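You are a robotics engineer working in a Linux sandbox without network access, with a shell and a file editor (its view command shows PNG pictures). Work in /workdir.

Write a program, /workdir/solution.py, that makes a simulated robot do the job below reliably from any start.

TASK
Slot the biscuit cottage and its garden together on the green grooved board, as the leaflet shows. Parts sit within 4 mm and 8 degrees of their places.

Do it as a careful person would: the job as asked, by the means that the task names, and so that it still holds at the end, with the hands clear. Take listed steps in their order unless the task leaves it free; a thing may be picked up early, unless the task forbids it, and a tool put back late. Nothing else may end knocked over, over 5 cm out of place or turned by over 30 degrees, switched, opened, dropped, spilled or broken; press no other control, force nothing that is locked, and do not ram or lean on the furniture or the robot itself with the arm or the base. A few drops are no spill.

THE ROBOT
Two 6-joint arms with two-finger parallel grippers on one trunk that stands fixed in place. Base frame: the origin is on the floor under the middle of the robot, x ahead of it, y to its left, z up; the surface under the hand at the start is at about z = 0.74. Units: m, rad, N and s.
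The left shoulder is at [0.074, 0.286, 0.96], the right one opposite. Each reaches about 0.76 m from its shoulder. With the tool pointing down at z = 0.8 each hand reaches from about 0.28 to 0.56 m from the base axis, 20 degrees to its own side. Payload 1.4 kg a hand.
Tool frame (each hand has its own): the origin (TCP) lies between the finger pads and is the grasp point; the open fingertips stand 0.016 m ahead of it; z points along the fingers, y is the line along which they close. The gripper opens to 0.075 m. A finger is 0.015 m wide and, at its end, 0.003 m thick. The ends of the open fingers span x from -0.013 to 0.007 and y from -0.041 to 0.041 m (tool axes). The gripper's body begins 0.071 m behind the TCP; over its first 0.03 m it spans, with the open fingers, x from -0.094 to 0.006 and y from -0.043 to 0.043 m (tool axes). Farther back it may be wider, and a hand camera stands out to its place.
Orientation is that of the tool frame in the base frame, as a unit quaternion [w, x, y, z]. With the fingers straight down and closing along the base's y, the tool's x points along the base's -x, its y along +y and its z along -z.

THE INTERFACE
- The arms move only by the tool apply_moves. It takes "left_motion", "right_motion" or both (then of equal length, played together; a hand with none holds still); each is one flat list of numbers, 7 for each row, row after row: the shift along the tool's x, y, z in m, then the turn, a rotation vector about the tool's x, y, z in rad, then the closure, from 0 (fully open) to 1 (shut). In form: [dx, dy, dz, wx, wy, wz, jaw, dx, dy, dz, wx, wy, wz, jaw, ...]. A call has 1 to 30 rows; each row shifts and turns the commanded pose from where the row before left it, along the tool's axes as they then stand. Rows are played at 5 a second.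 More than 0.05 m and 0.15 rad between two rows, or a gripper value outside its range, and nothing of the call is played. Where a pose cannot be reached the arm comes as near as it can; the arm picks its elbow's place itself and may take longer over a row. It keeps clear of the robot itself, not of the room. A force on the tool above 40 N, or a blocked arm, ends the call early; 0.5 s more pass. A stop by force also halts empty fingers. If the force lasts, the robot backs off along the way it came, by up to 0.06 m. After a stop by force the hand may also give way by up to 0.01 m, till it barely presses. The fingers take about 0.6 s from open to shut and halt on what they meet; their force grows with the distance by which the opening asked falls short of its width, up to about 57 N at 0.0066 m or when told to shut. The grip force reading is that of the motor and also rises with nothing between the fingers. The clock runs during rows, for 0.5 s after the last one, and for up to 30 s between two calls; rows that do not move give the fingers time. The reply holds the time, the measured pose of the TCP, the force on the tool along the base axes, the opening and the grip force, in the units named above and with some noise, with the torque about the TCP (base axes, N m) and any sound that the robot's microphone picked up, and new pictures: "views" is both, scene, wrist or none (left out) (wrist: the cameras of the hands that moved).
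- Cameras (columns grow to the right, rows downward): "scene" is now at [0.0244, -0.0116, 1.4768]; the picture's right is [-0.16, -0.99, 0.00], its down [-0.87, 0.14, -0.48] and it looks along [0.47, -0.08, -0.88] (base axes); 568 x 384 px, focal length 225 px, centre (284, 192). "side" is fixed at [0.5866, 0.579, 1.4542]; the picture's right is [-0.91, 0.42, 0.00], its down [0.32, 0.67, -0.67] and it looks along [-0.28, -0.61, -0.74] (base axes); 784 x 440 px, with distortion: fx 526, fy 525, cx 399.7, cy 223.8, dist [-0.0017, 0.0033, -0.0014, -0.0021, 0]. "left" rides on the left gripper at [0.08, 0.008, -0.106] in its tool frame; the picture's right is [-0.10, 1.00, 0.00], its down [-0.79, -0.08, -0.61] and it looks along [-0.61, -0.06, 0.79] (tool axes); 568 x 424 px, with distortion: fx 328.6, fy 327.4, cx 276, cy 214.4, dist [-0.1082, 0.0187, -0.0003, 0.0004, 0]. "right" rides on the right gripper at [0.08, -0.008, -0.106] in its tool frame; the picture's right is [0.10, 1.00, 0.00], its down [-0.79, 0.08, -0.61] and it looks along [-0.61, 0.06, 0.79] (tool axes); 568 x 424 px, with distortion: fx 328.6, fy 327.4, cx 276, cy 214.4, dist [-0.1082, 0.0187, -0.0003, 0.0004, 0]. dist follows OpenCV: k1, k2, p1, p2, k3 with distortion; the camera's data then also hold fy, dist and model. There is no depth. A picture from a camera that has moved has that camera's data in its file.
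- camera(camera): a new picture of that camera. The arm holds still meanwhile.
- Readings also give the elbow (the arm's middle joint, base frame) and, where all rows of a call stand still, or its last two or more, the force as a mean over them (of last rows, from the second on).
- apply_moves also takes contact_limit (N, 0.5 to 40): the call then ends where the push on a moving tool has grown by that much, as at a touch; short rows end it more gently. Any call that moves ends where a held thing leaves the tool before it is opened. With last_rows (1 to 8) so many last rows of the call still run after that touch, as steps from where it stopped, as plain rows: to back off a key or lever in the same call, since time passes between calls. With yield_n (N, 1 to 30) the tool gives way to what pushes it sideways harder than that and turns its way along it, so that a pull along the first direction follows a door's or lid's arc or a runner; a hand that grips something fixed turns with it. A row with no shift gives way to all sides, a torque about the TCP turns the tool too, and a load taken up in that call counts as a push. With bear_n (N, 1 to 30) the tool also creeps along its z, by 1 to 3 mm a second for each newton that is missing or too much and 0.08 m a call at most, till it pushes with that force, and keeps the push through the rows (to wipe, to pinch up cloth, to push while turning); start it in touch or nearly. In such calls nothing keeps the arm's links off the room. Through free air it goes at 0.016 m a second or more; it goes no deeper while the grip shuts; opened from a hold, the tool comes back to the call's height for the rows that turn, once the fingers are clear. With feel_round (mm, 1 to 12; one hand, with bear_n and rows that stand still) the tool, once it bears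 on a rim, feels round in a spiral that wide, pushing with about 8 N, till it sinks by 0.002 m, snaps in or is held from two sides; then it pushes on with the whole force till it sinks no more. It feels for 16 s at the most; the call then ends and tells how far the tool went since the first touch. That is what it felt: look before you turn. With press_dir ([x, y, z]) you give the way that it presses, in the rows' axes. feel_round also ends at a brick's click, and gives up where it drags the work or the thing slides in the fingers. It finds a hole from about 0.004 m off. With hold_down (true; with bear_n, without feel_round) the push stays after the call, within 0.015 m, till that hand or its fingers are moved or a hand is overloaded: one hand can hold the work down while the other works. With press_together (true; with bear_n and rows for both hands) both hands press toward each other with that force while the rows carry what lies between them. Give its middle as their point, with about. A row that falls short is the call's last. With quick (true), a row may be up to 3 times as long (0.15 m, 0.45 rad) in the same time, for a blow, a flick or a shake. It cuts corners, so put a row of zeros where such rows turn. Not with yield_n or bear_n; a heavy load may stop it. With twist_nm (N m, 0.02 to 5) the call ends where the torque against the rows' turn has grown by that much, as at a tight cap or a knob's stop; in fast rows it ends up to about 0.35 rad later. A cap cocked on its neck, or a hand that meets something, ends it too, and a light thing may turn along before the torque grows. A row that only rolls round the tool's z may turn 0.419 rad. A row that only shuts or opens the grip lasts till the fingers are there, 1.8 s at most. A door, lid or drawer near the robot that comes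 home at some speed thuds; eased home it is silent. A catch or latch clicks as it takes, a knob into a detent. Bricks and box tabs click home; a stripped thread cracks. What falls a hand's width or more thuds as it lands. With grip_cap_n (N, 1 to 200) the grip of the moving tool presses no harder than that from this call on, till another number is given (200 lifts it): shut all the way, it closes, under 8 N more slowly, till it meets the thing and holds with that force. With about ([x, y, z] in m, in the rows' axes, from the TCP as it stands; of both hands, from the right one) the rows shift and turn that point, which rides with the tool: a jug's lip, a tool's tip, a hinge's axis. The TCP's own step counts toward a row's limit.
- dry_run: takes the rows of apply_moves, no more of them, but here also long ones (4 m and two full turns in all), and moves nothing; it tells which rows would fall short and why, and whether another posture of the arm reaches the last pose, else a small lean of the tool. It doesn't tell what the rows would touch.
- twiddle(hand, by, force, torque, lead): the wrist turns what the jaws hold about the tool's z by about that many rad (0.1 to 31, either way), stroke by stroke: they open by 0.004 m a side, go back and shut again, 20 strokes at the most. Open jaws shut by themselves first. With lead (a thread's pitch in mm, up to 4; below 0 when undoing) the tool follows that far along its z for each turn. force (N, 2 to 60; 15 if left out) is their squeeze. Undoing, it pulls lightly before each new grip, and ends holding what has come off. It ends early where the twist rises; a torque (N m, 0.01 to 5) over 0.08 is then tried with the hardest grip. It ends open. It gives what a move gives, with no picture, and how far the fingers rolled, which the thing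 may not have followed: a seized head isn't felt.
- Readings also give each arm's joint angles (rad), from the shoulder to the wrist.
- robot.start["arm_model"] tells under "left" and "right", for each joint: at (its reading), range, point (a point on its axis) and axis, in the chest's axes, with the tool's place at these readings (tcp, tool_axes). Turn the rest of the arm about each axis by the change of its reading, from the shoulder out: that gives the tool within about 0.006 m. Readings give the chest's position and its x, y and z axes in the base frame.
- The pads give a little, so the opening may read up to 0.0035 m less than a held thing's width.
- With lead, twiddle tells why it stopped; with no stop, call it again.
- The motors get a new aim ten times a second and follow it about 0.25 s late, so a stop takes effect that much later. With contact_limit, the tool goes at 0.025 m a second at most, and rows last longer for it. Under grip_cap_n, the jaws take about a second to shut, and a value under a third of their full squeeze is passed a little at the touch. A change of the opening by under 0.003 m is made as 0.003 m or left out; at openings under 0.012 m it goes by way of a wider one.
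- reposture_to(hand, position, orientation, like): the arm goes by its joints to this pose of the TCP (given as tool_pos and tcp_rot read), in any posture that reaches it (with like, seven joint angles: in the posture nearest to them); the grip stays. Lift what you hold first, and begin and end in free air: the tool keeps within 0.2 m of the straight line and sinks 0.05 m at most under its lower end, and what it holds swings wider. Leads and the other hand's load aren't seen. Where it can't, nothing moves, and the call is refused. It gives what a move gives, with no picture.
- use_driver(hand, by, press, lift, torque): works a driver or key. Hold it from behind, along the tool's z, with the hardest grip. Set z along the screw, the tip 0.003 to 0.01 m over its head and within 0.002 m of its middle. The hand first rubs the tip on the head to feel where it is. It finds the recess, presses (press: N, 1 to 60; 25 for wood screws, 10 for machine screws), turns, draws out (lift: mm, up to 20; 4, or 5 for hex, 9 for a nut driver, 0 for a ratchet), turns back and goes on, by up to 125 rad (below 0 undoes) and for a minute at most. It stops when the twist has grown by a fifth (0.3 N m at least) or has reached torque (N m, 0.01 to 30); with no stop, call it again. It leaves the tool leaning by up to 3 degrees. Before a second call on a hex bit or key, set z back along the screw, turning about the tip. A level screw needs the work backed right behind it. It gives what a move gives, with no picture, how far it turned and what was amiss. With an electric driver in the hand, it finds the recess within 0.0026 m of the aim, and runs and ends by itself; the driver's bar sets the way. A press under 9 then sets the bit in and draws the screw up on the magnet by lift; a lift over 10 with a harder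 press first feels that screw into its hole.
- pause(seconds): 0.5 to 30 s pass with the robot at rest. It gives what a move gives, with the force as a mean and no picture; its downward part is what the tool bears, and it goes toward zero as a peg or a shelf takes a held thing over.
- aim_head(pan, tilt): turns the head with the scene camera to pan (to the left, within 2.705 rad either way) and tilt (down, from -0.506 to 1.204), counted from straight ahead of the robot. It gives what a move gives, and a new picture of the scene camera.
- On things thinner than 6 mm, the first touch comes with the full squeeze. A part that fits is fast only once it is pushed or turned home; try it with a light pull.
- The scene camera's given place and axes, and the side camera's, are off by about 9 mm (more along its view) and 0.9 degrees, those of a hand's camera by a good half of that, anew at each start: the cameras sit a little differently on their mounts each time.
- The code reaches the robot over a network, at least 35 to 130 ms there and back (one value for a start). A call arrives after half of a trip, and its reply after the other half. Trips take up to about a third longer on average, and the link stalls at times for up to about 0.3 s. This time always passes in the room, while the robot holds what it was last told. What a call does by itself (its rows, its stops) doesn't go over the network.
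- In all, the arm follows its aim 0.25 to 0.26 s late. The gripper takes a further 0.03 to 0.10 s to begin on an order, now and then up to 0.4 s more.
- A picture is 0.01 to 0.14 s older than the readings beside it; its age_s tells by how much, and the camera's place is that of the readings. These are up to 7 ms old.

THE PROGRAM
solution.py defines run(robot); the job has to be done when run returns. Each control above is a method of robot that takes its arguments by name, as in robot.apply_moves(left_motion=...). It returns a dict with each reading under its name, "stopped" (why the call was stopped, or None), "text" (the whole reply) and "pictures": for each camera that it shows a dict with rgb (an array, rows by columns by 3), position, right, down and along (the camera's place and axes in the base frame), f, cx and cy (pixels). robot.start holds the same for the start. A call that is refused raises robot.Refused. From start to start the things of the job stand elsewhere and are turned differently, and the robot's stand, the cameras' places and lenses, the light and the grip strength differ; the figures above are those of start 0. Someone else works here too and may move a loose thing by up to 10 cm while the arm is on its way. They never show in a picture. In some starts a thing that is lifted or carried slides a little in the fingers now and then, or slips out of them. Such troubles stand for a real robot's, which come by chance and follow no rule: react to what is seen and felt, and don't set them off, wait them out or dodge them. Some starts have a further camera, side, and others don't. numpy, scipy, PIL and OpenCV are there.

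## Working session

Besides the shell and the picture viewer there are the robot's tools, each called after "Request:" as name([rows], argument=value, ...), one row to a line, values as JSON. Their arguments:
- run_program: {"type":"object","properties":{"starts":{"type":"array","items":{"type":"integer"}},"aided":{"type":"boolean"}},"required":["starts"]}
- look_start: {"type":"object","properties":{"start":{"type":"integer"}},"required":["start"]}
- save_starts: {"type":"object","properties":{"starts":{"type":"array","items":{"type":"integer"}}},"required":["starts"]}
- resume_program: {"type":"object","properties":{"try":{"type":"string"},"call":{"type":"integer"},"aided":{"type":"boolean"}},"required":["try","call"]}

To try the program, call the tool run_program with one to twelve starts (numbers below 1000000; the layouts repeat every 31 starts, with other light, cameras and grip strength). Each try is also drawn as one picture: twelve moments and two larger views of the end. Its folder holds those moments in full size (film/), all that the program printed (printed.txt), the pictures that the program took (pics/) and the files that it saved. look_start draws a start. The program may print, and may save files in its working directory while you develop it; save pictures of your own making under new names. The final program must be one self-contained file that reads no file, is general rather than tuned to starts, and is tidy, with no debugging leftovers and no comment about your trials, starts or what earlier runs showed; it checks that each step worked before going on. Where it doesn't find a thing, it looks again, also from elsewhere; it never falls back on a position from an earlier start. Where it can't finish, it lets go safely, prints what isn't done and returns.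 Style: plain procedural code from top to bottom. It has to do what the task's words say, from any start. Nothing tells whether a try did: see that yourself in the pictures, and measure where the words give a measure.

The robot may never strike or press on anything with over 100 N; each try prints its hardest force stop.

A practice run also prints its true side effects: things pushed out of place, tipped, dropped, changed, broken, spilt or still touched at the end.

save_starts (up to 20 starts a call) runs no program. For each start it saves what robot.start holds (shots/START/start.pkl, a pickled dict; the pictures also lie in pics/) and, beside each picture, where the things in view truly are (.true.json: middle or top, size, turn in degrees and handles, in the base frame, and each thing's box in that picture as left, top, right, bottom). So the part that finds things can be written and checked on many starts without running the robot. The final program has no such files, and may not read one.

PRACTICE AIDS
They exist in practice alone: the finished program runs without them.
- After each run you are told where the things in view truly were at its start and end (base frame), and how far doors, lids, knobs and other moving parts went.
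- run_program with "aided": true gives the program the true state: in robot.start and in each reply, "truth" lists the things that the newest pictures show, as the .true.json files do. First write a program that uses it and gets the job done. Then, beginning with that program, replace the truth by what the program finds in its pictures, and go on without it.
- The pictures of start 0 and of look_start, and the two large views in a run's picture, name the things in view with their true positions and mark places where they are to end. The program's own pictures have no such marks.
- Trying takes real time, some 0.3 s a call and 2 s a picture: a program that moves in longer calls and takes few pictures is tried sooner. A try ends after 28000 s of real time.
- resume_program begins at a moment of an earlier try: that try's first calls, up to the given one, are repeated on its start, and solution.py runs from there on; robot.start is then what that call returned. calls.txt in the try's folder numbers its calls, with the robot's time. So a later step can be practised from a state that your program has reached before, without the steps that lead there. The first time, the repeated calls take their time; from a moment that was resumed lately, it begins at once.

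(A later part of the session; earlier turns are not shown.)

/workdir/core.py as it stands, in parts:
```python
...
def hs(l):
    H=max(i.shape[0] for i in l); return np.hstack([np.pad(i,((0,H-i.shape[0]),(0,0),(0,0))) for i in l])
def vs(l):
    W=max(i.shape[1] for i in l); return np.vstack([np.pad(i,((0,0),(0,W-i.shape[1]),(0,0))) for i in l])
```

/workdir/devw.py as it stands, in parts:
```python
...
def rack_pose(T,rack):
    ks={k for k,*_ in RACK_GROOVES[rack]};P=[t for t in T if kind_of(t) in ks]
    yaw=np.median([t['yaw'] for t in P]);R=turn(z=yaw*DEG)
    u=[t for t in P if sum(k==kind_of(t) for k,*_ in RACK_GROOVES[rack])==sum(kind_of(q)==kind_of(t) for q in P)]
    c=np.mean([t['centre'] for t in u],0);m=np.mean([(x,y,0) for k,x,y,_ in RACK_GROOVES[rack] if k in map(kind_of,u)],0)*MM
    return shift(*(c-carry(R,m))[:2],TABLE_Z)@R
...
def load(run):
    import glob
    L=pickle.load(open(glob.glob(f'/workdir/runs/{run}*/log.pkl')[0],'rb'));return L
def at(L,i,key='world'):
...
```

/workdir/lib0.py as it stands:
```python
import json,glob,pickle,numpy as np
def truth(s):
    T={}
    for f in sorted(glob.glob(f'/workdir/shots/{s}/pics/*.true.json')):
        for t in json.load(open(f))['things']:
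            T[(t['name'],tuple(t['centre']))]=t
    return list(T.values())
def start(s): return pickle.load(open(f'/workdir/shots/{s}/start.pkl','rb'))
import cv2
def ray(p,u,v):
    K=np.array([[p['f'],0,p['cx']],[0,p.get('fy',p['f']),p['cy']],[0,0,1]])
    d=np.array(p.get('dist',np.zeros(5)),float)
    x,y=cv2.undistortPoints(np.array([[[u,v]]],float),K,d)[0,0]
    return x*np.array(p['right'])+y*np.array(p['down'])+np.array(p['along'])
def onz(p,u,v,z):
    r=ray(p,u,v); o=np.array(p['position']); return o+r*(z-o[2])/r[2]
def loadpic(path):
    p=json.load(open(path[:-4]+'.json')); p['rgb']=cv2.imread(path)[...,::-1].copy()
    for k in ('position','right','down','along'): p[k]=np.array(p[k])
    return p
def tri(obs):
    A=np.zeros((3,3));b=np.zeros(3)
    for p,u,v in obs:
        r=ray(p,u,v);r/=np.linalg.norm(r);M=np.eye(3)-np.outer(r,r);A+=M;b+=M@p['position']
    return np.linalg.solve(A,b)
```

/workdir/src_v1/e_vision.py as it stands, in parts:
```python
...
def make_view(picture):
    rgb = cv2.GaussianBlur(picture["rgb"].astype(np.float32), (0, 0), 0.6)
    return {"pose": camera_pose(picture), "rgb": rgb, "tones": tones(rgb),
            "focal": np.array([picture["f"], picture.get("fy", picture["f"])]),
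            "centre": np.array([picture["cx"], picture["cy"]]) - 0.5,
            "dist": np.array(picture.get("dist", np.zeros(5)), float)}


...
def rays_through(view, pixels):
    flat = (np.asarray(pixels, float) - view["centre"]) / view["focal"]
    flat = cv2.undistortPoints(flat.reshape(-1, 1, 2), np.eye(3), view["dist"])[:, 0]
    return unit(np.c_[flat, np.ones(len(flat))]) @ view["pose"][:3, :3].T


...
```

```bash
cd /workdir && export OMP_NUM_THREADS=1 && sed -i "s/pic (\\\\d+) \\\\w+ (\[a-z \]+/pic (\\\\d+) \\\\w+ +([a-z][a-z ]+/" v/tl.py && grep -n finditer v/tl.py && (python v/tl.py 019_start2 019_start11 019_start12 > v/tl1.txt 2>&1 &  python v/tl.py 019_start0 019_start9 019_start21 > v/tl2.txt 2>&1; wait); cat v/tl1.txt v/tl2.txt | wc -l; cat v/tl1.txt v/tl2.txt | grep -E '\*|LOW|Err'
```

```text
13:    for m in re.finditer(r'pic (\d+) \w+ +([a-z][a-z ]+ \d|board|\w+ rack) ',txt): seen.setdefault(int(m[1]),[]).append(m[2])
343
start2 19 r cleft tree 8 right sy0.0 0.53 e1.5 a0 | 0.60 e7.8 a5 | 0.72 e24.8 a2 * 
start2 34 r pointed tree 9 right sy0.6 0.67 e1.3 a0 | 0.73 e2.4 a2 | 0.73 e2.7 a2 * 
start2 60 r roof 2 board sy1.0 0.56 e1.8 a0 | 0.68 e3.0 a5 * 
start2 64 l toadstool 6 right sy0.6 0.75 e1.4 a0 | 0.81 e1.5 a1 | 0.37 e3.8 a31 * 
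start2 78 r gumdrop 1 right sy0.0 0.90 e-1.0 a2 | 0.97 e-1.0 a2 | 0.98 e-1.0 a2 * 
start2 82 l gate 5 right sy0.8 0.91 e1.3 a0 | 0.92 e1.3 a1 | 0.97 e1.1 a2 * 
start2 83 r gate 5 right sy0.0 0.57 e1.4 a0 | 0.59 e0.7 a1 | 0.68 e6.9 a3 * 
start2 89 l fence 3 right sy0.5 0.38 e1.6 a0 | 0.42 e1.8 a1 | 0.41 e1.2 a2  LOW
start2 90 r fence 3 right sy0.0 0.72 e1.3 a0 | 0.82 e3.8 a2 | 0.88 e6.0 a3 * 
start2 100 r fence 2 right sy0.0 0.51 e1.1 a0 | 0.58 e1.5 a1 | 0.63 e6.4 a4 * 
start2 111 l gumdrop 1 board sy0.1 0.06 e-1.0 a1 | 0.96 e-1.0 a2 * LOW
start2 116 l gumdrop 2 left sy0.1 0.72 e-1.0 a2 | 0.88 e-1.0 a3 | 0.90 e-1.0 a5 * 
start11 40 r cleft tree 8 right sy0.0 0.33 e2.0 a0 | 0.83 e11.7 a11 | 0.63 e24.1 a18 * LOW
start11 44 r wall 1 left sy0.9 0.64 e1.7 a0 | 0.65 e1.9 a0 | 0.73 e2.3 a3 * 
start11 45 l wall 1 left sy0.1 0.56 e2.7 a2 | 0.49 e5.6 a4 | 0.72 e7.0 a4 * 
start11 52 l wall 2 left sy0.7 0.47 e0.9 a0 | 0.45 e3.6 a1 | 0.45 e3.8 a1  LOW
start11 57 r pointed tree 9 right sy0.7 0.48 e3.4 a1 | 0.74 e3.2 a3 | 0.74 e3.8 a3 * LOW
start11 59 r pointed tree 9 right sy0.7 0.56 e2.0 a0 | 0.65 e4.7 a1 | 0.64 e3.8 a3 * 
start11 68 r gable 4 left sy0.3 0.40 e2.3 a3 | 0.41 e4.2 a3 | 0.44 e1.0 a5  LOW
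start11 69 l gable 4 left sy0.7 0.18 e1.0 a2 | 0.31 e16.0 a7 | 0.33 e19.3 a8 * LOW
start11 70 r gable 4 left sy0.8 0.27 e3.8 a4 | 0.24 e5.6 a6 | 0.48 e1.9 a10 * LOW
start11 71 l gable 4 left sy0.6 0.18 e4.0 a1 | 0.33 e17.6 a7 | 0.37 e20.4 a9 * LOW
start11 72 r gable 4 left sy0.4 0.33 e4.2 a1 | 0.34 e1.9 a4 | 0.41 e1.2 a5 * LOW
start11 73 l gable 4 left sy0.6 0.20 e4.5 a1 | 0.27 e23.1 a3 | 0.42 e24.5 a9 * LOW
start11 74 r gable 4 left sy0.3 0.32 e3.2 a0 | 0.50 e1.8 a5 | 0.50 e1.6 a5 * LOW
start11 75 l gable 4 left sy0.7 0.17 e3.3 a0 | 0.22 e20.7 a8 | 0.36 e13.7 a12 * LOW
start11 76 r gable 4 left sy0.5 0.28 e1.3 a0 | 0.40 e2.6 a4 | 0.44 e1.7 a4 * LOW
start11 77 l gable 4 left sy0.7 0.17 e2.7 a0 | 0.31 e23.1 a2 | 0.42 e24.1 a6 * LOW
start11 78 r gable 4 left sy0.6 0.35 e1.0 a0 | 0.50 e0.8 a3 | 0.51 e1.1 a4 * LOW
start11 79 l gable 4 left sy0.7 0.16 e1.9 a0 | 0.31 e23.0 a4 | 0.35 e13.7 a10 * LOW
start11 80 r gable 4 left sy0.3 0.37 e2.2 a1 | 0.49 e1.2 a3 | 0.48 e1.2 a3 * LOW
start11 81 l gable 4 left sy0.7 0.15 e3.0 a0 | 0.27 e20.5 a7 | 0.42 e22.8 a6 * LOW
start11 82 r gable 4 left sy0.2 0.14 e2.7 a0 | 0.25 e8.1 a6 | 0.51 e3.9 a8 * LOW
start11 83 l gable 4 left sy0.7 0.21 e6.1 a0 | 0.21 e9.9 a11 | 0.22 e7.9 a19  LOW
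start11 84 r gable 4 left sy0.6 0.25 e1.9 a2 | 0.26 e4.3 a3 | 0.51 e2.9 a8 * LOW
start11 85 l gable 4 left sy0.7 0.12 e1.3 a0 | 0.31 e7.3 a4 | 0.33 e11.9 a11 * LOW
start0 18 r cleft tree 8 right sy0.0 0.45 e3.8 a1 | 0.43 e2.7 a6 | 0.38 e5.0 a5  LOW
start0 19 l cleft tree 8 right sy0.8 0.04 e4.9 a0 | 0.05 e6.6 a0 | 0.05 e8.5 a3  LOW
start0 21 l cleft tree 8 right sy0.8 0.00 e4.3 a0 | 0.00 e4.3 a0 | 0.00 e4.3 a0  LOW
start0 22 l cleft tree 8 board sy0.8 0.00 e1.7 a0 | 0.00 e1.9 a0  LOW
start0 23 r cleft tree 8 board sy0.6 0.69 e1.9 a1 | 0.77 e2.2 a4 * 
start0 31 l wall 2 left sy0.1 0.36 e0.6 a0 | 0.40 e2.4 a1 | 0.55 e22.3 a20 * LOW
start0 37 l pointed tree 9 right sy0.8 0.75 e1.6 a0 | 0.82 e1.1 a1 | 0.87 e2.0 a2 * 
start0 41 l gable 4 left sy0.1 0.52 e2.0 a1 | 0.58 e1.4 a1 | 0.56 e1.9 a2 * 
start0 48 l gable 3 left sy0.1 0.49 e2.1 a0 | 0.50 e0.9 a0 | 0.50 e0.7 a0  LOW
start0 53 r gable 3 left sy0.6 0.33 e4.2 a0 | 0.37 e3.4 a0 | 0.38 e3.4 a1  LOW
start0 62 r roof 2 right sy0.1 0.80 e1.2 a0 | 0.86 e1.8 a0 | 0.85 e1.9 a0 * 
start0 73 l toadstool 6 right sy0.3 0.39 e1.0 a1 | 0.38 e1.5 a2 | 0.40 e1.8 a2  LOW
start0 75 l toadstool 6 right sy0.2 0.07 e3.2 a0 | 0.10 e3.6 a1 | 0.21 e2.9 a6 * LOW
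start0 76 l toadstool 6 board sy0.2 0.42 e1.3 a0 | 0.43 e0.7 a2  LOW
start0 80 r frog 7 right sy0.0 0.48 e3.2 a0 | 0.50 e4.1 a2 | 0.49 e12.8 a2  LOW
start0 81 l frog 7 right sy0.6 0.56 e4.0 a0 | 0.60 e2.1 a0 | 0.63 e1.4 a1 * 
start0 93 r gumdrop 2 board sy0.1 0.78 e-1.0 a1 | 0.91 e-1.0 a1 * 
start0 95 r gumdrop 2 left sy0.8 0.92 e-1.0 a0 | 0.98 e-1.0 a1 | 1.00 e-1.0 a2 * 
start0 101 r gumdrop 2 left sy0.5 0.00 e-1.0 a0 | 0.00 e-1.0 a0 | 0.83 e-1.0 a7 * LOW
start0 108 l gate 5 right sy0.8 0.90 e1.7 a0 | 1.00 e0.8 a1 | 0.90 e0.8 a3 * 
start0 114 r fence 3 right sy0.1 0.49 e1.1 a1 | 0.57 e0.8 a1 | 0.57 e2.8 a5 * LOW
start0 116 l fence 3 board sy0.9 0.62 e1.3 a0 | 0.69 e1.4 a3 * 
start0 118 l fence 2 right sy0.8 0.65 e1.7 a2 | 0.66 e2.5 a2 | 0.78 e3.5 a3 * 
start0 123 l fence 1 right sy0.8 0.75 e1.7 a0 | 0.76 e1.7 a1 | 0.81 e1.8 a2 * 
start0 124 r fence 1 right sy0.1 0.43 e1.7 a1 | 0.43 e1.2 a2 | 0.36 e3.7 a8  LOW
start0 128 l fence 1 board sy0.9 0.74 e0.7 a1 | 0.96 e4.1 a13 * 
start0 130 r fence 1 board sy0.4 0.41 e3.6 a3 | 0.57 e4.3 a4 * LOW
start0 135 r fence 4 right sy0.4 0.58 e2.2 a3 | 0.63 e2.5 a7 | 0.68 e2.3 a5 * 
start0 136 l fence 4 right sy0.8 0.57 e4.4 a0 | 0.65 e4.5 a9 | 0.64 e5.4 a18 * 
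start0 138 l fence 4 right sy1.0 0.74 e2.3 a0 | 0.92 e2.7 a8 | 0.92 e5.1 a13 * 
start0 140 l fence 4 right sy0.9 0.61 e2.2 a0 | 0.67 e5.9 a3 | 0.67 e7.8 a4 * 
start0 144 l fence 4 right sy0.9 0.62 e1.9 a0 | 0.69 e1.9 a3 | 0.79 e2.4 a20 * 
start0 146 l fence 4 right sy0.8 0.69 e3.3 a0 | 0.72 e3.6 a8 | 0.75 e4.7 a16 * 
start9 44 l gable 4 left sy0.6 0.44 e3.0 a0 | 0.61 e2.5 a2 | 0.62 e2.9 a2 * LOW
start9 46 l gable 4 left sy0.6 0.38 e3.2 a0 | 0.61 e3.8 a4 | 0.61 e4.0 a4 * LOW
start9 47 r gable 4 left sy0.8 0.58 e5.6 a0 | 0.61 e8.7 a2 | 0.69 e7.8 a10 * 
start9 49 l gable 4 left sy0.7 0.40 e2.9 a0 | 0.59 e3.0 a2 | 0.59 e3.3 a2 * LOW
start9 51 l gable 4 left sy0.7 0.39 e2.1 a0 | 0.64 e5.0 a3 | 0.64 e5.3 a4 * LOW
start9 56 l roof 2 left sy0.0 0.75 e1.7 a0 | 0.87 e1.7 a1 | 0.84 e1.7 a2 * 
start9 57 r roof 2 left sy0.1 0.52 e3.1 a0 | 0.81 e1.2 a3 | 0.81 e1.1 a3 * 
start9 60 r roof 1 left sy0.4 0.77 e2.5 a1 | 0.83 e3.9 a1 | 0.83 e4.6 a1 * 
start9 63 l roof 1 left sy0.1 0.66 e3.0 a0 | 0.92 e2.1 a1 | 0.92 e2.1 a1 * 
start9 64 r roof 1 left sy0.0 0.36 e6.5 a0 | 0.76 e3.7 a1 | 0.67 e2.7 a0 * LOW
start9 66 r roof 1 left sy0.4 0.47 e5.8 a0 | 0.71 e3.5 a3 | 0.61 e4.3 a5 * LOW
start9 68 r roof 1 left sy0.4 0.06 e3.8 a0 | 0.65 e4.7 a5 | 0.76 e3.4 a8 * LOW
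start9 69 r roof 1 board sy0.4 0.38 e5.7 a1 | 0.83 e4.5 a9 * LOW
start9 74 l roof 1 left sy0.1 0.66 e3.2 a0 | 0.91 e2.2 a1 | 0.91 e2.2 a1 * 
start9 75 r roof 1 left sy0.6 0.11 e5.6 a0 | 0.85 e3.6 a0 | 0.80 e3.1 a1 * LOW
start9 78 l roof 1 left sy0.1 0.68 e2.7 a0 | 0.91 e1.8 a1 | 0.89 e1.7 a2 * 
start9 79 r roof 1 left sy0.1 0.15 e8.2 a0 | 0.52 e4.9 a0 | 0.57 e5.2 a2 * LOW
start9 82 r roof 1 left sy0.0 0.40 e6.1 a0 | 0.65 e5.3 a0 | 0.68 e6.4 a3 * LOW
start21 35 r cleft tree 8 right sy0.0 0.53 e2.1 a1 | 0.53 e2.7 a2 | 0.66 e15.3 a12 * 
start21 43 r wall 1 left sy0.8 0.68 e2.2 a0 | 0.67 e1.9 a1 | 0.80 e2.5 a4 * 
start21 44 l wall 1 left sy0.1 0.40 e2.1 a2 | 0.48 e1.3 a3 | 0.66 e0.9 a5 * LOW
start21 46 l wall 1 left sy0.1 0.39 e1.8 a1 | 0.44 e1.0 a2 | 0.60 e2.2 a5 * LOW
start21 48 l wall 1 left sy0.1 0.42 e2.7 a1 | 0.43 e2.3 a2 | 0.66 e2.3 a5 * LOW
start21 50 l wall 1 left sy0.1 0.41 e1.4 a0 | 0.41 e1.0 a2 | 0.70 e2.6 a4 * LOW
start21 52 l wall 1 left sy0.1 0.41 e1.5 a0 | 0.41 e1.1 a1 | 0.62 e3.0 a5 * LOW
start21 54 l wall 1 left sy0.1 0.40 e1.6 a0 | 0.44 e1.4 a1 | 0.68 e2.1 a4 * LOW
start21 55 r wall 1 left sy0.5 0.52 e1.3 a0 | 0.55 e1.8 a1 | 0.78 e2.1 a5 * 
start21 61 r wall 2 right sy0.0 0.65 e0.7 a1 | 0.71 e4.8 a5 | 0.62 e7.5 a5 * 
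start21 67 l pointed tree 9 right sy0.8 0.69 e1.2 a0 | 0.72 e3.9 a1 | 0.85 e8.3 a5 * 
start21 70 l pointed tree 9 right sy0.7 0.82 e0.7 a0 | 0.89 e0.9 a0 | 0.86 e1.2 a1 * 
start21 75 r gable 3 left sy0.5 0.27 e3.0 a2 | 0.42 e4.1 a4 | 0.50 e2.9 a6 * LOW
start21 76 l gable 3 left sy0.6 0.16 e2.7 a1 | 0.30 e18.2 a7 | 0.38 e21.7 a8 * LOW
start21 77 r gable 3 left sy0.2 0.13 e2.4 a0 | 0.62 e5.3 a5 | 0.64 e2.4 a6 * LOW
start21 78 l gable 3 left sy0.6 0.23 e5.6 a1 | 0.33 e20.8 a7 | 0.35 e23.1 a9 * LOW
start21 79 r gable 3 left sy0.7 0.21 e4.6 a0 | 0.20 e7.6 a1 | 0.44 e15.0 a8 * LOW
start21 80 l gable 3 left sy0.6 0.21 e4.5 a1 | 0.34 e21.4 a7 | 0.35 e23.7 a10 * LOW
start21 81 r gable 3 left sy0.7 0.12 e3.5 a0 | 0.21 e9.9 a2 | 0.47 e7.9 a9 * LOW
start21 82 l gable 3 left sy0.6 0.25 e11.8 a1 | 0.30 e20.0 a4 | 0.33 e22.8 a6 * LOW
start21 83 r gable 3 left sy0.2 0.11 e5.7 a0 | 0.12 e12.3 a3 | 0.29 e19.8 a8 * LOW
start21 84 l gable 3 left sy0.6 0.22 e12.2 a1 | 0.27 e21.7 a5 | 0.32 e25.2 a7 * LOW
start21 86 l gable 3 left sy0.6 0.12 e6.0 a0 | 0.27 e20.1 a5 | 0.33 e24.4 a6 * LOW
start21 87 r gable 3 left sy0.4 0.35 e6.2 a0 | 0.49 e6.5 a1 | 0.50 e7.6 a2 * LOW
start21 88 l gable 3 left sy0.6 0.13 e6.8 a0 | 0.26 e20.4 a5 | 0.30 e25.3 a7 * LOW
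start21 89 r gable 3 left sy0.6 0.39 e7.5 a0 | 0.47 e12.3 a1 | 0.48 e13.7 a1 * LOW
start21 90 l gable 3 left sy0.6 0.19 e10.1 a0 | 0.29 e24.0 a5 | 0.32 e27.7 a8 * LOW
start21 91 r gable 3 left sy0.2 0.11 e5.1 a0 | 0.17 e13.6 a3 | 0.28 e21.7 a5 * LOW
start21 92 l gable 3 left sy0.6 0.17 e10.5 a0 | 0.29 e23.9 a7 | 0.30 e26.3 a8 * LOW
start21 93 r gable 3 left sy0.6 0.49 e11.6 a0 | 0.52 e9.6 a1 | 0.51 e8.8 a1  LOW
start21 94 l gable 3 left sy0.6 0.15 e12.7 a0 | 0.33 e25.4 a5 | 0.40 e29.0 a7 * LOW
start21 95 r gable 3 left sy0.7 0.40 e11.5 a0 | 0.55 e13.8 a4 | 0.56 e16.3 a5 * LOW
start21 96 l gable 3 left sy0.7 0.22 e14.8 a0 | 0.35 e25.5 a4 | 0.31 e27.0 a4 * LOW
start21 98 l gable 3 left sy0.7 0.07 e10.4 a0 | 0.38 e24.7 a7 | 0.39 e26.9 a8 * LOW
start21 100 l gable 3 left sy0.6 0.09 e9.5 a0 | 0.23 e22.9 a3 | 0.29 e30.4 a8 * LOW
start21 101 r gable 3 left sy0.6 0.49 e10.6 a0 | 0.52 e11.4 a1 | 0.54 e11.1 a2  LOW
start21 102 l gable 3 left sy0.7 0.08 e10.2 a0 | 0.38 e24.3 a8 | 0.38 e26.7 a9 * LOW
start21 103 r gable 3 left sy0.4 0.48 e9.7 a0 | 0.50 e5.7 a1 | 0.50 e5.7 a1  LOW
start21 104 l gable 3 left sy0.7 0.07 e9.6 a0 | 0.21 e24.6 a1 | 0.27 e28.2 a5 * LOW
```

```bash
cd /workdir && cat runs/019_start12/dev.txt | sed -E 's/own \[.*//; s/lead \[.*call/call/; s/ +/ /g' | cut -c1-130 | grep -v 'travel .* True' | head -90; python - <<'E'
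from lib0 import *
print(truth(12)[0])
for t in truth(12): print(t['name'],t['centre'],t['yaw'])
E
```

```text
 12 sight board [(0.94, 375.0, -42.0), (0.85, 366.0, -60.0)]
 12 pic 0 scene board 0.55 rel 4.6 
 15 sight house rack [(0.9, 486.0, 219.0), (0.85, 486.0, 216.0)]
 16 pic 0 scene house rack 0.71 rel 4.6 
 20 sight garden rack [(0.79, 441.0, -320.0), (0.48, 351.0, -326.0)]
 20 pic 0 scene garden rack 0.69 rel 2.9 
 21 sight roof 1 [(0.92, 351.0, 228.0), (0.92, 246.0, 204.0)]
 22 pic 0 scene roof 1 0.73 rel 3.8 
 23 sight roof 2 [(0.91, 249.0, 204.0), (0.72, 252.0, 204.0)]
 23 pic 0 scene roof 2 0.74 rel 3.4 
 23 sight gumdrop 1 [(0.91, 276.0, -305.0), (0.74, 540.0, 407.0)]
 23 pic 0 scene gumdrop 1 None rel 0.0 
 24 sight gumdrop 2 [(0.74, 540.0, 407.0), (0.56, 267.0, 437.0)]
 24 pic 0 scene gumdrop 2 None rel 0.0 
 37 pic 1 left board 0.76 rel 7.1 
 40 pic 2 left board 0.83 rel 4.8 
 43 pic 3 left board 0.84 rel 3.5 
 48 pic 4 left board 0.83 rel 6.0 
 51 pic 5 left board 0.08 rel 0.0 
 51 SEEK board [378. -40. 740.] call 14
 60 sight board [(0.95, 372.0, -102.0), (0.86, 363.0, -122.0)]
 60 pic 6 scene board 0.56 rel 0.3 
 64 watch right True dist 226.0
 66 pic 7 right board 0.85 rel 17.0 
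 66 sought True board [ 372. -102. 740.]
 77 pic 8 right board 0.85 rel 2.5 
 82 pic 9 right board 0.76 rel 2.7 
 85 pic 10 right board 0.79 rel 1.6 
 89 pic 11 right board 0.82 rel 2.0 
 92 pic 12 right board 0.83 rel 2.8 
 99 watch left True dist 233.0
 101 pic 13 left house rack 0.69 rel 7.9 
 104 watch right True dist 214.0
 106 pic 14 right garden rack 0.87 rel 3.8 
 111 watch left True dist 215.0
 112 pic 15 left roof 1 0.96 rel 2.5 
 116 watch left True dist 211.0
 117 pic 16 left roof 2 0.85 rel 4.9 
 122 watch right True dist 220.0
 123 pic 17 right gumdrop 1 0.56 rel 0.7 
 125 watch left False dist 442.0
 125 watch right False dist 834.0
 125 SEEK gumdrop 2 [540. 407. 740.] call 41
 132 sight gumdrop 2 [(0.75, 543.0, 410.0), (0.56, 270.0, 440.0)]
 132 pic 18 scene gumdrop 2 None rel 0.0 
 133 watch left False dist 528.0
 134 watch right False dist 899.0
 134 pic 18 scene gumdrop 2 None rel 0.0 
 138 watch left True dist 232.0
 139 pic 19 left gumdrop 2 0.02 rel 0.0 
 144 travel right False [ 0.253 -0.325 0.992] call 47
 148 watch right True dist 261.0
 149 pic 20 right gumdrop 2 0.17 rel 0.0 
 154 sight gumdrop 2 [(0.81, 540.0, 380.0), (0.65, 588.0, 356.0)]
 154 pic 21 left gumdrop 2 0.32 rel 0.0 
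 161 watch left True dist 278.0
 162 pic 22 left gumdrop 2 0.28 rel 0.0 
 162 watch right False dist 403.0
 163 pic 21 left gumdrop 2 0.22 rel 0.0 
 164 watch left False dist 277.0
 164 watch right False dist 439.0
 173 sight gumdrop 2 [(0.56, 510.0, 392.0), (0.53, 498.0, 467.0)]
 173 pic 23 left gumdrop 2 0.0 rel 0.0 
 182 watch left True dist 286.0
 183 pic 24 left gumdrop 2 0.28 rel 0.0 
 184 watch right False dist 382.0
 184 pic 23 left gumdrop 2 0.0 rel 0.0 
 185 watch left False dist 345.0
 186 watch right False dist 406.0
 191 sight gumdrop 2 [(0.57, 518.0, 399.0), (0.55, 428.0, 447.0)]
 191 pic 25 left gumdrop 2 0.08 rel 0.0 
 193 watch left False dist 368.0
 193 watch right False dist 391.0
 193 pic 25 left gumdrop 2 0.12 rel 0.0 
 206 watch left True dist 285.0
 207 pic 26 left gumdrop 2 0.07 rel 0.0 
 207 watch right False dist 888.0
 214 sight gumdrop 2 [(0.49, 273.0, 441.0), (0.48, 273.0, 462.0)]
 214 pic 27 left gumdrop 2 0.08 rel 0.0 
 218 watch left True dist 239.0
 219 pic 28 left gumdrop 2 0.02 rel 0.0 
 219 watch right False dist 849.0
 219 pic 27 left gumdrop 2 0.0 rel 0.0 
 227 watch left True dist 217.0
 228 pic 29 left gumdrop 2 0.0 rel 0.0 
 232 !! call 74 apply_moves None ['right hand out of reach, approached as far as the arm can: row 26 (row 26: the arm would meet t
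 232 travel right False [0.228 0.366 0.891] call 74
 233 !! call 75 apply_moves None ['right hand out of reach, approached as far as the arm can: row 1 (row 1: the arm would meet the
 233 travel right False [0.228 0.366 0.891] call 75
 234 watch right True dist 278.0
{'name': 'grooved board', 'centre': [0.383, -0.037, 0.747], 'size': [0.29, 0.215, 0.014], 'yaw': -169.0, 'tilt': 0, 'foot_top_z': [0.74, 0.754], 'box': [313, 193, 485, 327]}
grooved board [0.383, -0.037, 0.747] -169.0
wall biscuit [0.478, 0.223, 0.778] -89.0
wall biscuit [0.436, 0.222, 0.778] -89.0
gable biscuit [0.562, 0.224, 0.807] -89.0
gable biscuit [0.52, 0.223, 0.807] -89.0
cleft tree biscuit [0.492, -0.357, 0.784] -85.0
pointed tree biscuit [0.529, -0.261, 0.793] -85.0
frog biscuit [0.484, -0.265, 0.775] -85.0
toadstool biscuit [0.448, -0.361, 0.772] -85.0
fence biscuit [0.403, -0.365, 0.767] -85.0
fence biscuit [0.394, -0.273, 0.767] -85.0
fence biscuit [0.358, -0.369, 0.767] -85.0
fence biscuit [0.35, -0.277, 0.767] -85.0
gate biscuit [0.439, -0.269, 0.771] -85.0
roof biscuit [0.359, 0.231, 0.744] -82.0
roof biscuit [0.256, 0.208, 0.744] -82.0
```

```bash
cd /workdir && export OMP_NUM_THREADS=1 && cat plantest.py && python - <<'E'
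from devw import *
ims=[]
for r in ('019_start0','019_start2','019_start9','019_start11','019_start12','019_start21'):
    L=load(r);w,v=at(L,0);ims.append(v['rgb'].astype('u1')[40:300,:,::-1])
cv2.imwrite('v/a.png',vs([hs(ims[:2]),hs(ims[2:4]),hs(ims[4:])]))
E
```

```text
from devw import *
import time,sys
from multiprocessing import Pool
def desc(kind,p):
    T=p['grip']['tool'];lean=np.degrees(np.arctan2(T[2,0],-T[2,2]))
    t=to_six(p['place']['tilt'])[3]/DEG
    return '%s%s%s%+03d%s %.1f'%(kind[:2],p['hand'][0].upper(),'f' if p['grip']['face'] else 'e',round(lean),'t%d'%-round(t) if abs(t)>1 else '',p['cost'])
def one(s):
    st=start(s);w=true_world(st,truth(s));mark_room(w);rng=np.random.default_rng(s+int(sys.argv[1])*100)
    for h in HANDS: w['bias'][h+' error']=rng.normal(0,.025,6)*(s>=0)
    g=pose_of(w,'garden rack')[:3,3]
    for i,(dx,dy) in enumerate(((-.17,.03),(.05,-.14))): put(w,f'gumdrop {i+1}','gumdrop',None,shift(max(g[0]+dx,.22),g[1]+dy,.74),on_table(1,1))
    out=[];t0=time.time()
    for kind in ORDER:
        free=list(PLACES[kind]);names=[n for n,t in w['things'].items() if t['kind']==kind]
        while free:
            if kind=='roof' and len(free)==1:
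                T=w['things'][names[0]]['local']
                if T[0,3]<.25: T[0,3]=.28
            ps=[plan_route(w,kind,names,pl) for pl in free]
            k=int(np.argmax([p['cost'] if p else 99 for p in ps]));p=ps[k];n=p['pick']['name'] if p else names[0];o=''
            if p and p['place']['local'] is not free[k]:
                put(w,n,kind,p['place']['parent'],p['place']['local'],GROOVE_PLAY);o=desc(kind,p)+'>';p=plan_route(w,kind,[n],free[k])
            put(w,n,kind,'board',free.pop(k),GROOVE_PLAY);names.remove(n)
            if not p or o or p['cost']>2.5: out.append(o+(desc(kind,p) if p else kind[:2]+' ******'))
    b=pose_of(w,'board')
    return '%2d %.2f %4d '%(s,b[0,3],np.degrees(np.arctan2(b[1,0],b[0,0])))+'|'.join(out)+' %ds'%(time.time()-t0)
if __name__=='__main__':
    for l in Pool(2).imap(one,list(map(int,sys.argv[2:])) or range(31)): print(l,flush=True)
```

View /workdir/v/a.png

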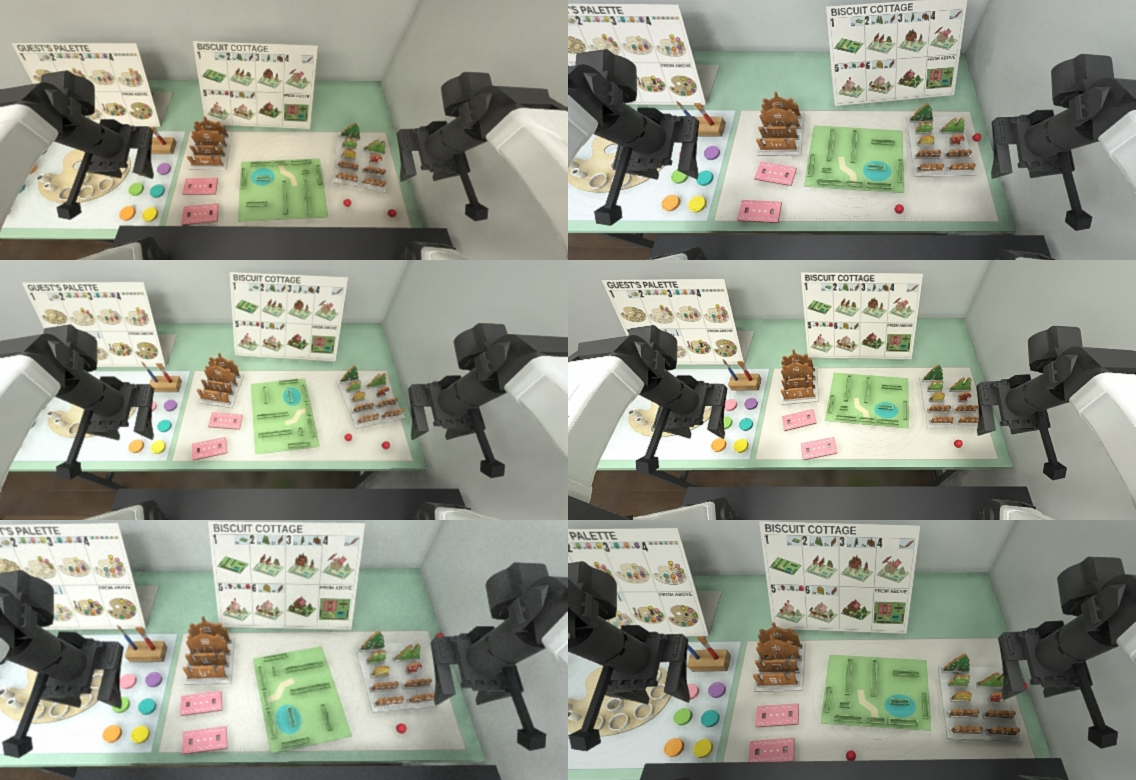

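```bash
cd /workdir && export OMP_NUM_THREADS=1 && cat > v/gum.py <<'E'
import sys;sys.path.insert(0,'/workdir')
from devw import *
import json
G={}
for s in range(31):
    st=start(s);T=truth(s);pts=[]
    avoid=[t['centre'][:2] for t in T if t['name'].startswith('toadstool')]
    for c,p in st['pictures'].items():
        v=make_view(p);t=v['tones'];m=((t[...,1]>.75)&(t[...,2]>.35)&(t[...,2]<t[...,1]*.9)&(t[...,0]>3.6)).astype('u1')
        n,lab,stats,cen=cv2.connectedComponentsWithStats(m)
        for i in range(1,n):
            r=rays_through(v,cen[i:i+1])[0];e=v['pose'][:3,3]
            if r[2]>-.2: continue
            d=(.751-e[2])/r[2];q=e+r*d;dia=2*np.sqrt(stats[i,4]/np.pi)*d/v['focal'][0]
            if .011<dia<.036 and .15<q[0]<.85 and -.6<q[1]<.36 and min(np.linalg.norm(q[:2]-a) for a in avoid)>.045: pts.append((q[:2],c))
    cl=[]
    for q,c in pts:
        for k in cl:
            if np.linalg.norm(k[0][0]-q)<.035: k.append((q,c));break
        else: cl.append([(q,c)])
    g=rack_pose(T,'garden rack')
    G[s]=[(np.mean([q for q,c in k],0).round(3).tolist(),''.join(c[1] for q,c in k)) for k in cl]
    print(s,'rack',g[:2,3].round(2),G[s])
json.dump(G,open('v/gum.json','w'))
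E
python v/gum.py
```

```text
0 rack [ 0.43 -0.28] [([0.261, -0.213], 'cei'), ([0.223, -0.357], 'ci')]
1 rack [ 0.47 -0.31] [([0.317, -0.169], 'cii'), ([0.26, -0.306], 'cii'), ([0.287, -0.132], 'e')]
2 rack [ 0.47 -0.28] [([0.49, -0.391], 'ci'), ([0.251, -0.137], 'ciei'), ([0.472, -0.42], 'i')]
3 rack [ 0.42 -0.29] [([0.459, -0.406], 'cii'), ([0.24, -0.315], 'ci')]
4 rack [ 0.51 -0.3 ] [([0.335, -0.127], 'ci'), ([0.302, -0.272], 'c'), ([0.339, -0.283], 'i'), ([0.358, -0.144], 'ie')]
5 rack [ 0.44 -0.3 ] [([0.541, -0.139], 'cii'), ([0.691, 0.126], 'i')]
6 rack [ 0.51 -0.36] [([0.599, -0.197], 'ci'), ([0.308, -0.373], 'cii'), ([0.558, -0.208], 'i')]
7 rack [ 0.53 -0.32] [([0.359, -0.272], 'cii'), ([0.311, 0.066], 'ci'), ([0.285, 0.042], 'i')]
8 rack [ 0.57 -0.4 ] [([0.35, -0.435], 'cii'), ([0.323, -0.288], 'ciei'), ([0.589, -0.513], 'e')]
9 rack [ 0.52 -0.3 ] [([0.353, -0.204], 'cii'), ([0.325, -0.322], 'cii'), ([0.85, 0.067], 'i')]
10 rack [ 0.42 -0.29] [([0.299, 0.059], 'ciei'), ([0.677, -0.388], 'e')]
11 rack [ 0.49 -0.34] [([0.326, -0.342], 'cii'), ([0.449, -0.477], 'i'), ([0.49, -0.472], 'i')]
12 rack [ 0.44 -0.31] [([0.283, -0.297], 'ciei'), ([0.58, -0.477], 'iei')]
13 rack [ 0.53 -0.37] [([0.348, -0.447], 'cii'), ([0.297, -0.041], 'ciei')]
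14 rack [ 0.49 -0.33] [([0.292, -0.365], 'c'), ([0.293, -0.226], 'cei'), ([0.27, -0.252], 'i'), ([0.307, -0.399], 'ii'), ([0.552, -0.4], 'e')]
15 rack [ 0.41 -0.32] [([0.254, -0.402], 'cii'), ([0.242, -0.307], 'cii')]
16 rack [ 0.51 -0.27] [([0.324, -0.381], 'cii'), ([0.309, -0.072], 'ciei')]
17 rack [ 0.56 -0.29] [([0.385, -0.37], 'cii'), ([0.369, -0.195], 'ciei')]
18 rack [ 0.58 -0.3 ] [([0.394, -0.244], 'cii'), ([0.346, -0.334], 'cii')]
19 rack [ 0.42 -0.32] [([0.252, -0.315], 'ci'), ([0.248, -0.228], 'ci')]
20 rack [ 0.47 -0.34] [([0.305, -0.237], 'ciei'), ([0.488, -0.454], 'iei'), ([0.516, 0.354], 'i')]
21 rack [ 0.34 -0.34] [([0.378, -0.482], 'cii'), ([0.201, -0.001], 'cei')]
22 rack [ 0.42 -0.29] [([0.346, -0.404], 'cii'), ([0.224, -0.357], 'ci')]
23 rack [ 0.49 -0.37] [([0.286, -0.056], 'ciei'), ([0.265, -0.232], 'ciei')]
24 rack [ 0.44 -0.27] [([0.337, -0.385], 'cii'), ([0.29, -0.231], 'cii')]
25 rack [ 0.53 -0.33] [([0.334, -0.399], 'c'), ([0.371, -0.435], 'i'), ([0.535, -0.458], 'i'), ([0.581, -0.365], 'i'), ([0.583, -0.412], 'e'), ([0.493, -0.468], 'i'), ([0.331, -0.438], 'i')]
26 rack [ 0.47 -0.3 ] [([0.795, 0.229], 'c'), ([0.47, -0.422], 'cii'), ([0.255, -0.242], 'cii')]
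27 rack [ 0.48 -0.38] [([0.335, -0.442], 'ci'), ([0.303, -0.392], 'ci'), ([0.27, -0.403], 'i'), ([0.301, -0.454], 'i'), ([0.519, 0.356], 'e')]
28 rack [ 0.42 -0.38] [([0.62, -0.515], 'ce'), ([0.257, -0.363], 'ci'), ([0.837, 0.235], 'i'), ([0.266, -0.337], 'i'), ([0.611, -0.471], 'i')]
29 rack [ 0.52 -0.27] [([0.765, -0.265], 'cii'), ([0.359, -0.258], 'ciei')]
30 rack [ 0.54 -0.33] [([0.388, -0.328], 'cie'), ([0.373, -0.457], 'ci')]
```

```bash
cd /workdir && python - <<'E'
from devw import *
ims=[]
for s,c in ((29,'side'),(28,'side'),(5,'side'),(10,'side')):
    im=start(s)['pictures'][c]['rgb'][...,::-1].copy();ims.append(im[:400])
cv2.imwrite('v/a.png',vs([hs(ims[:2]),hs(ims[2:])]))
E
```

```text
(no output)
```

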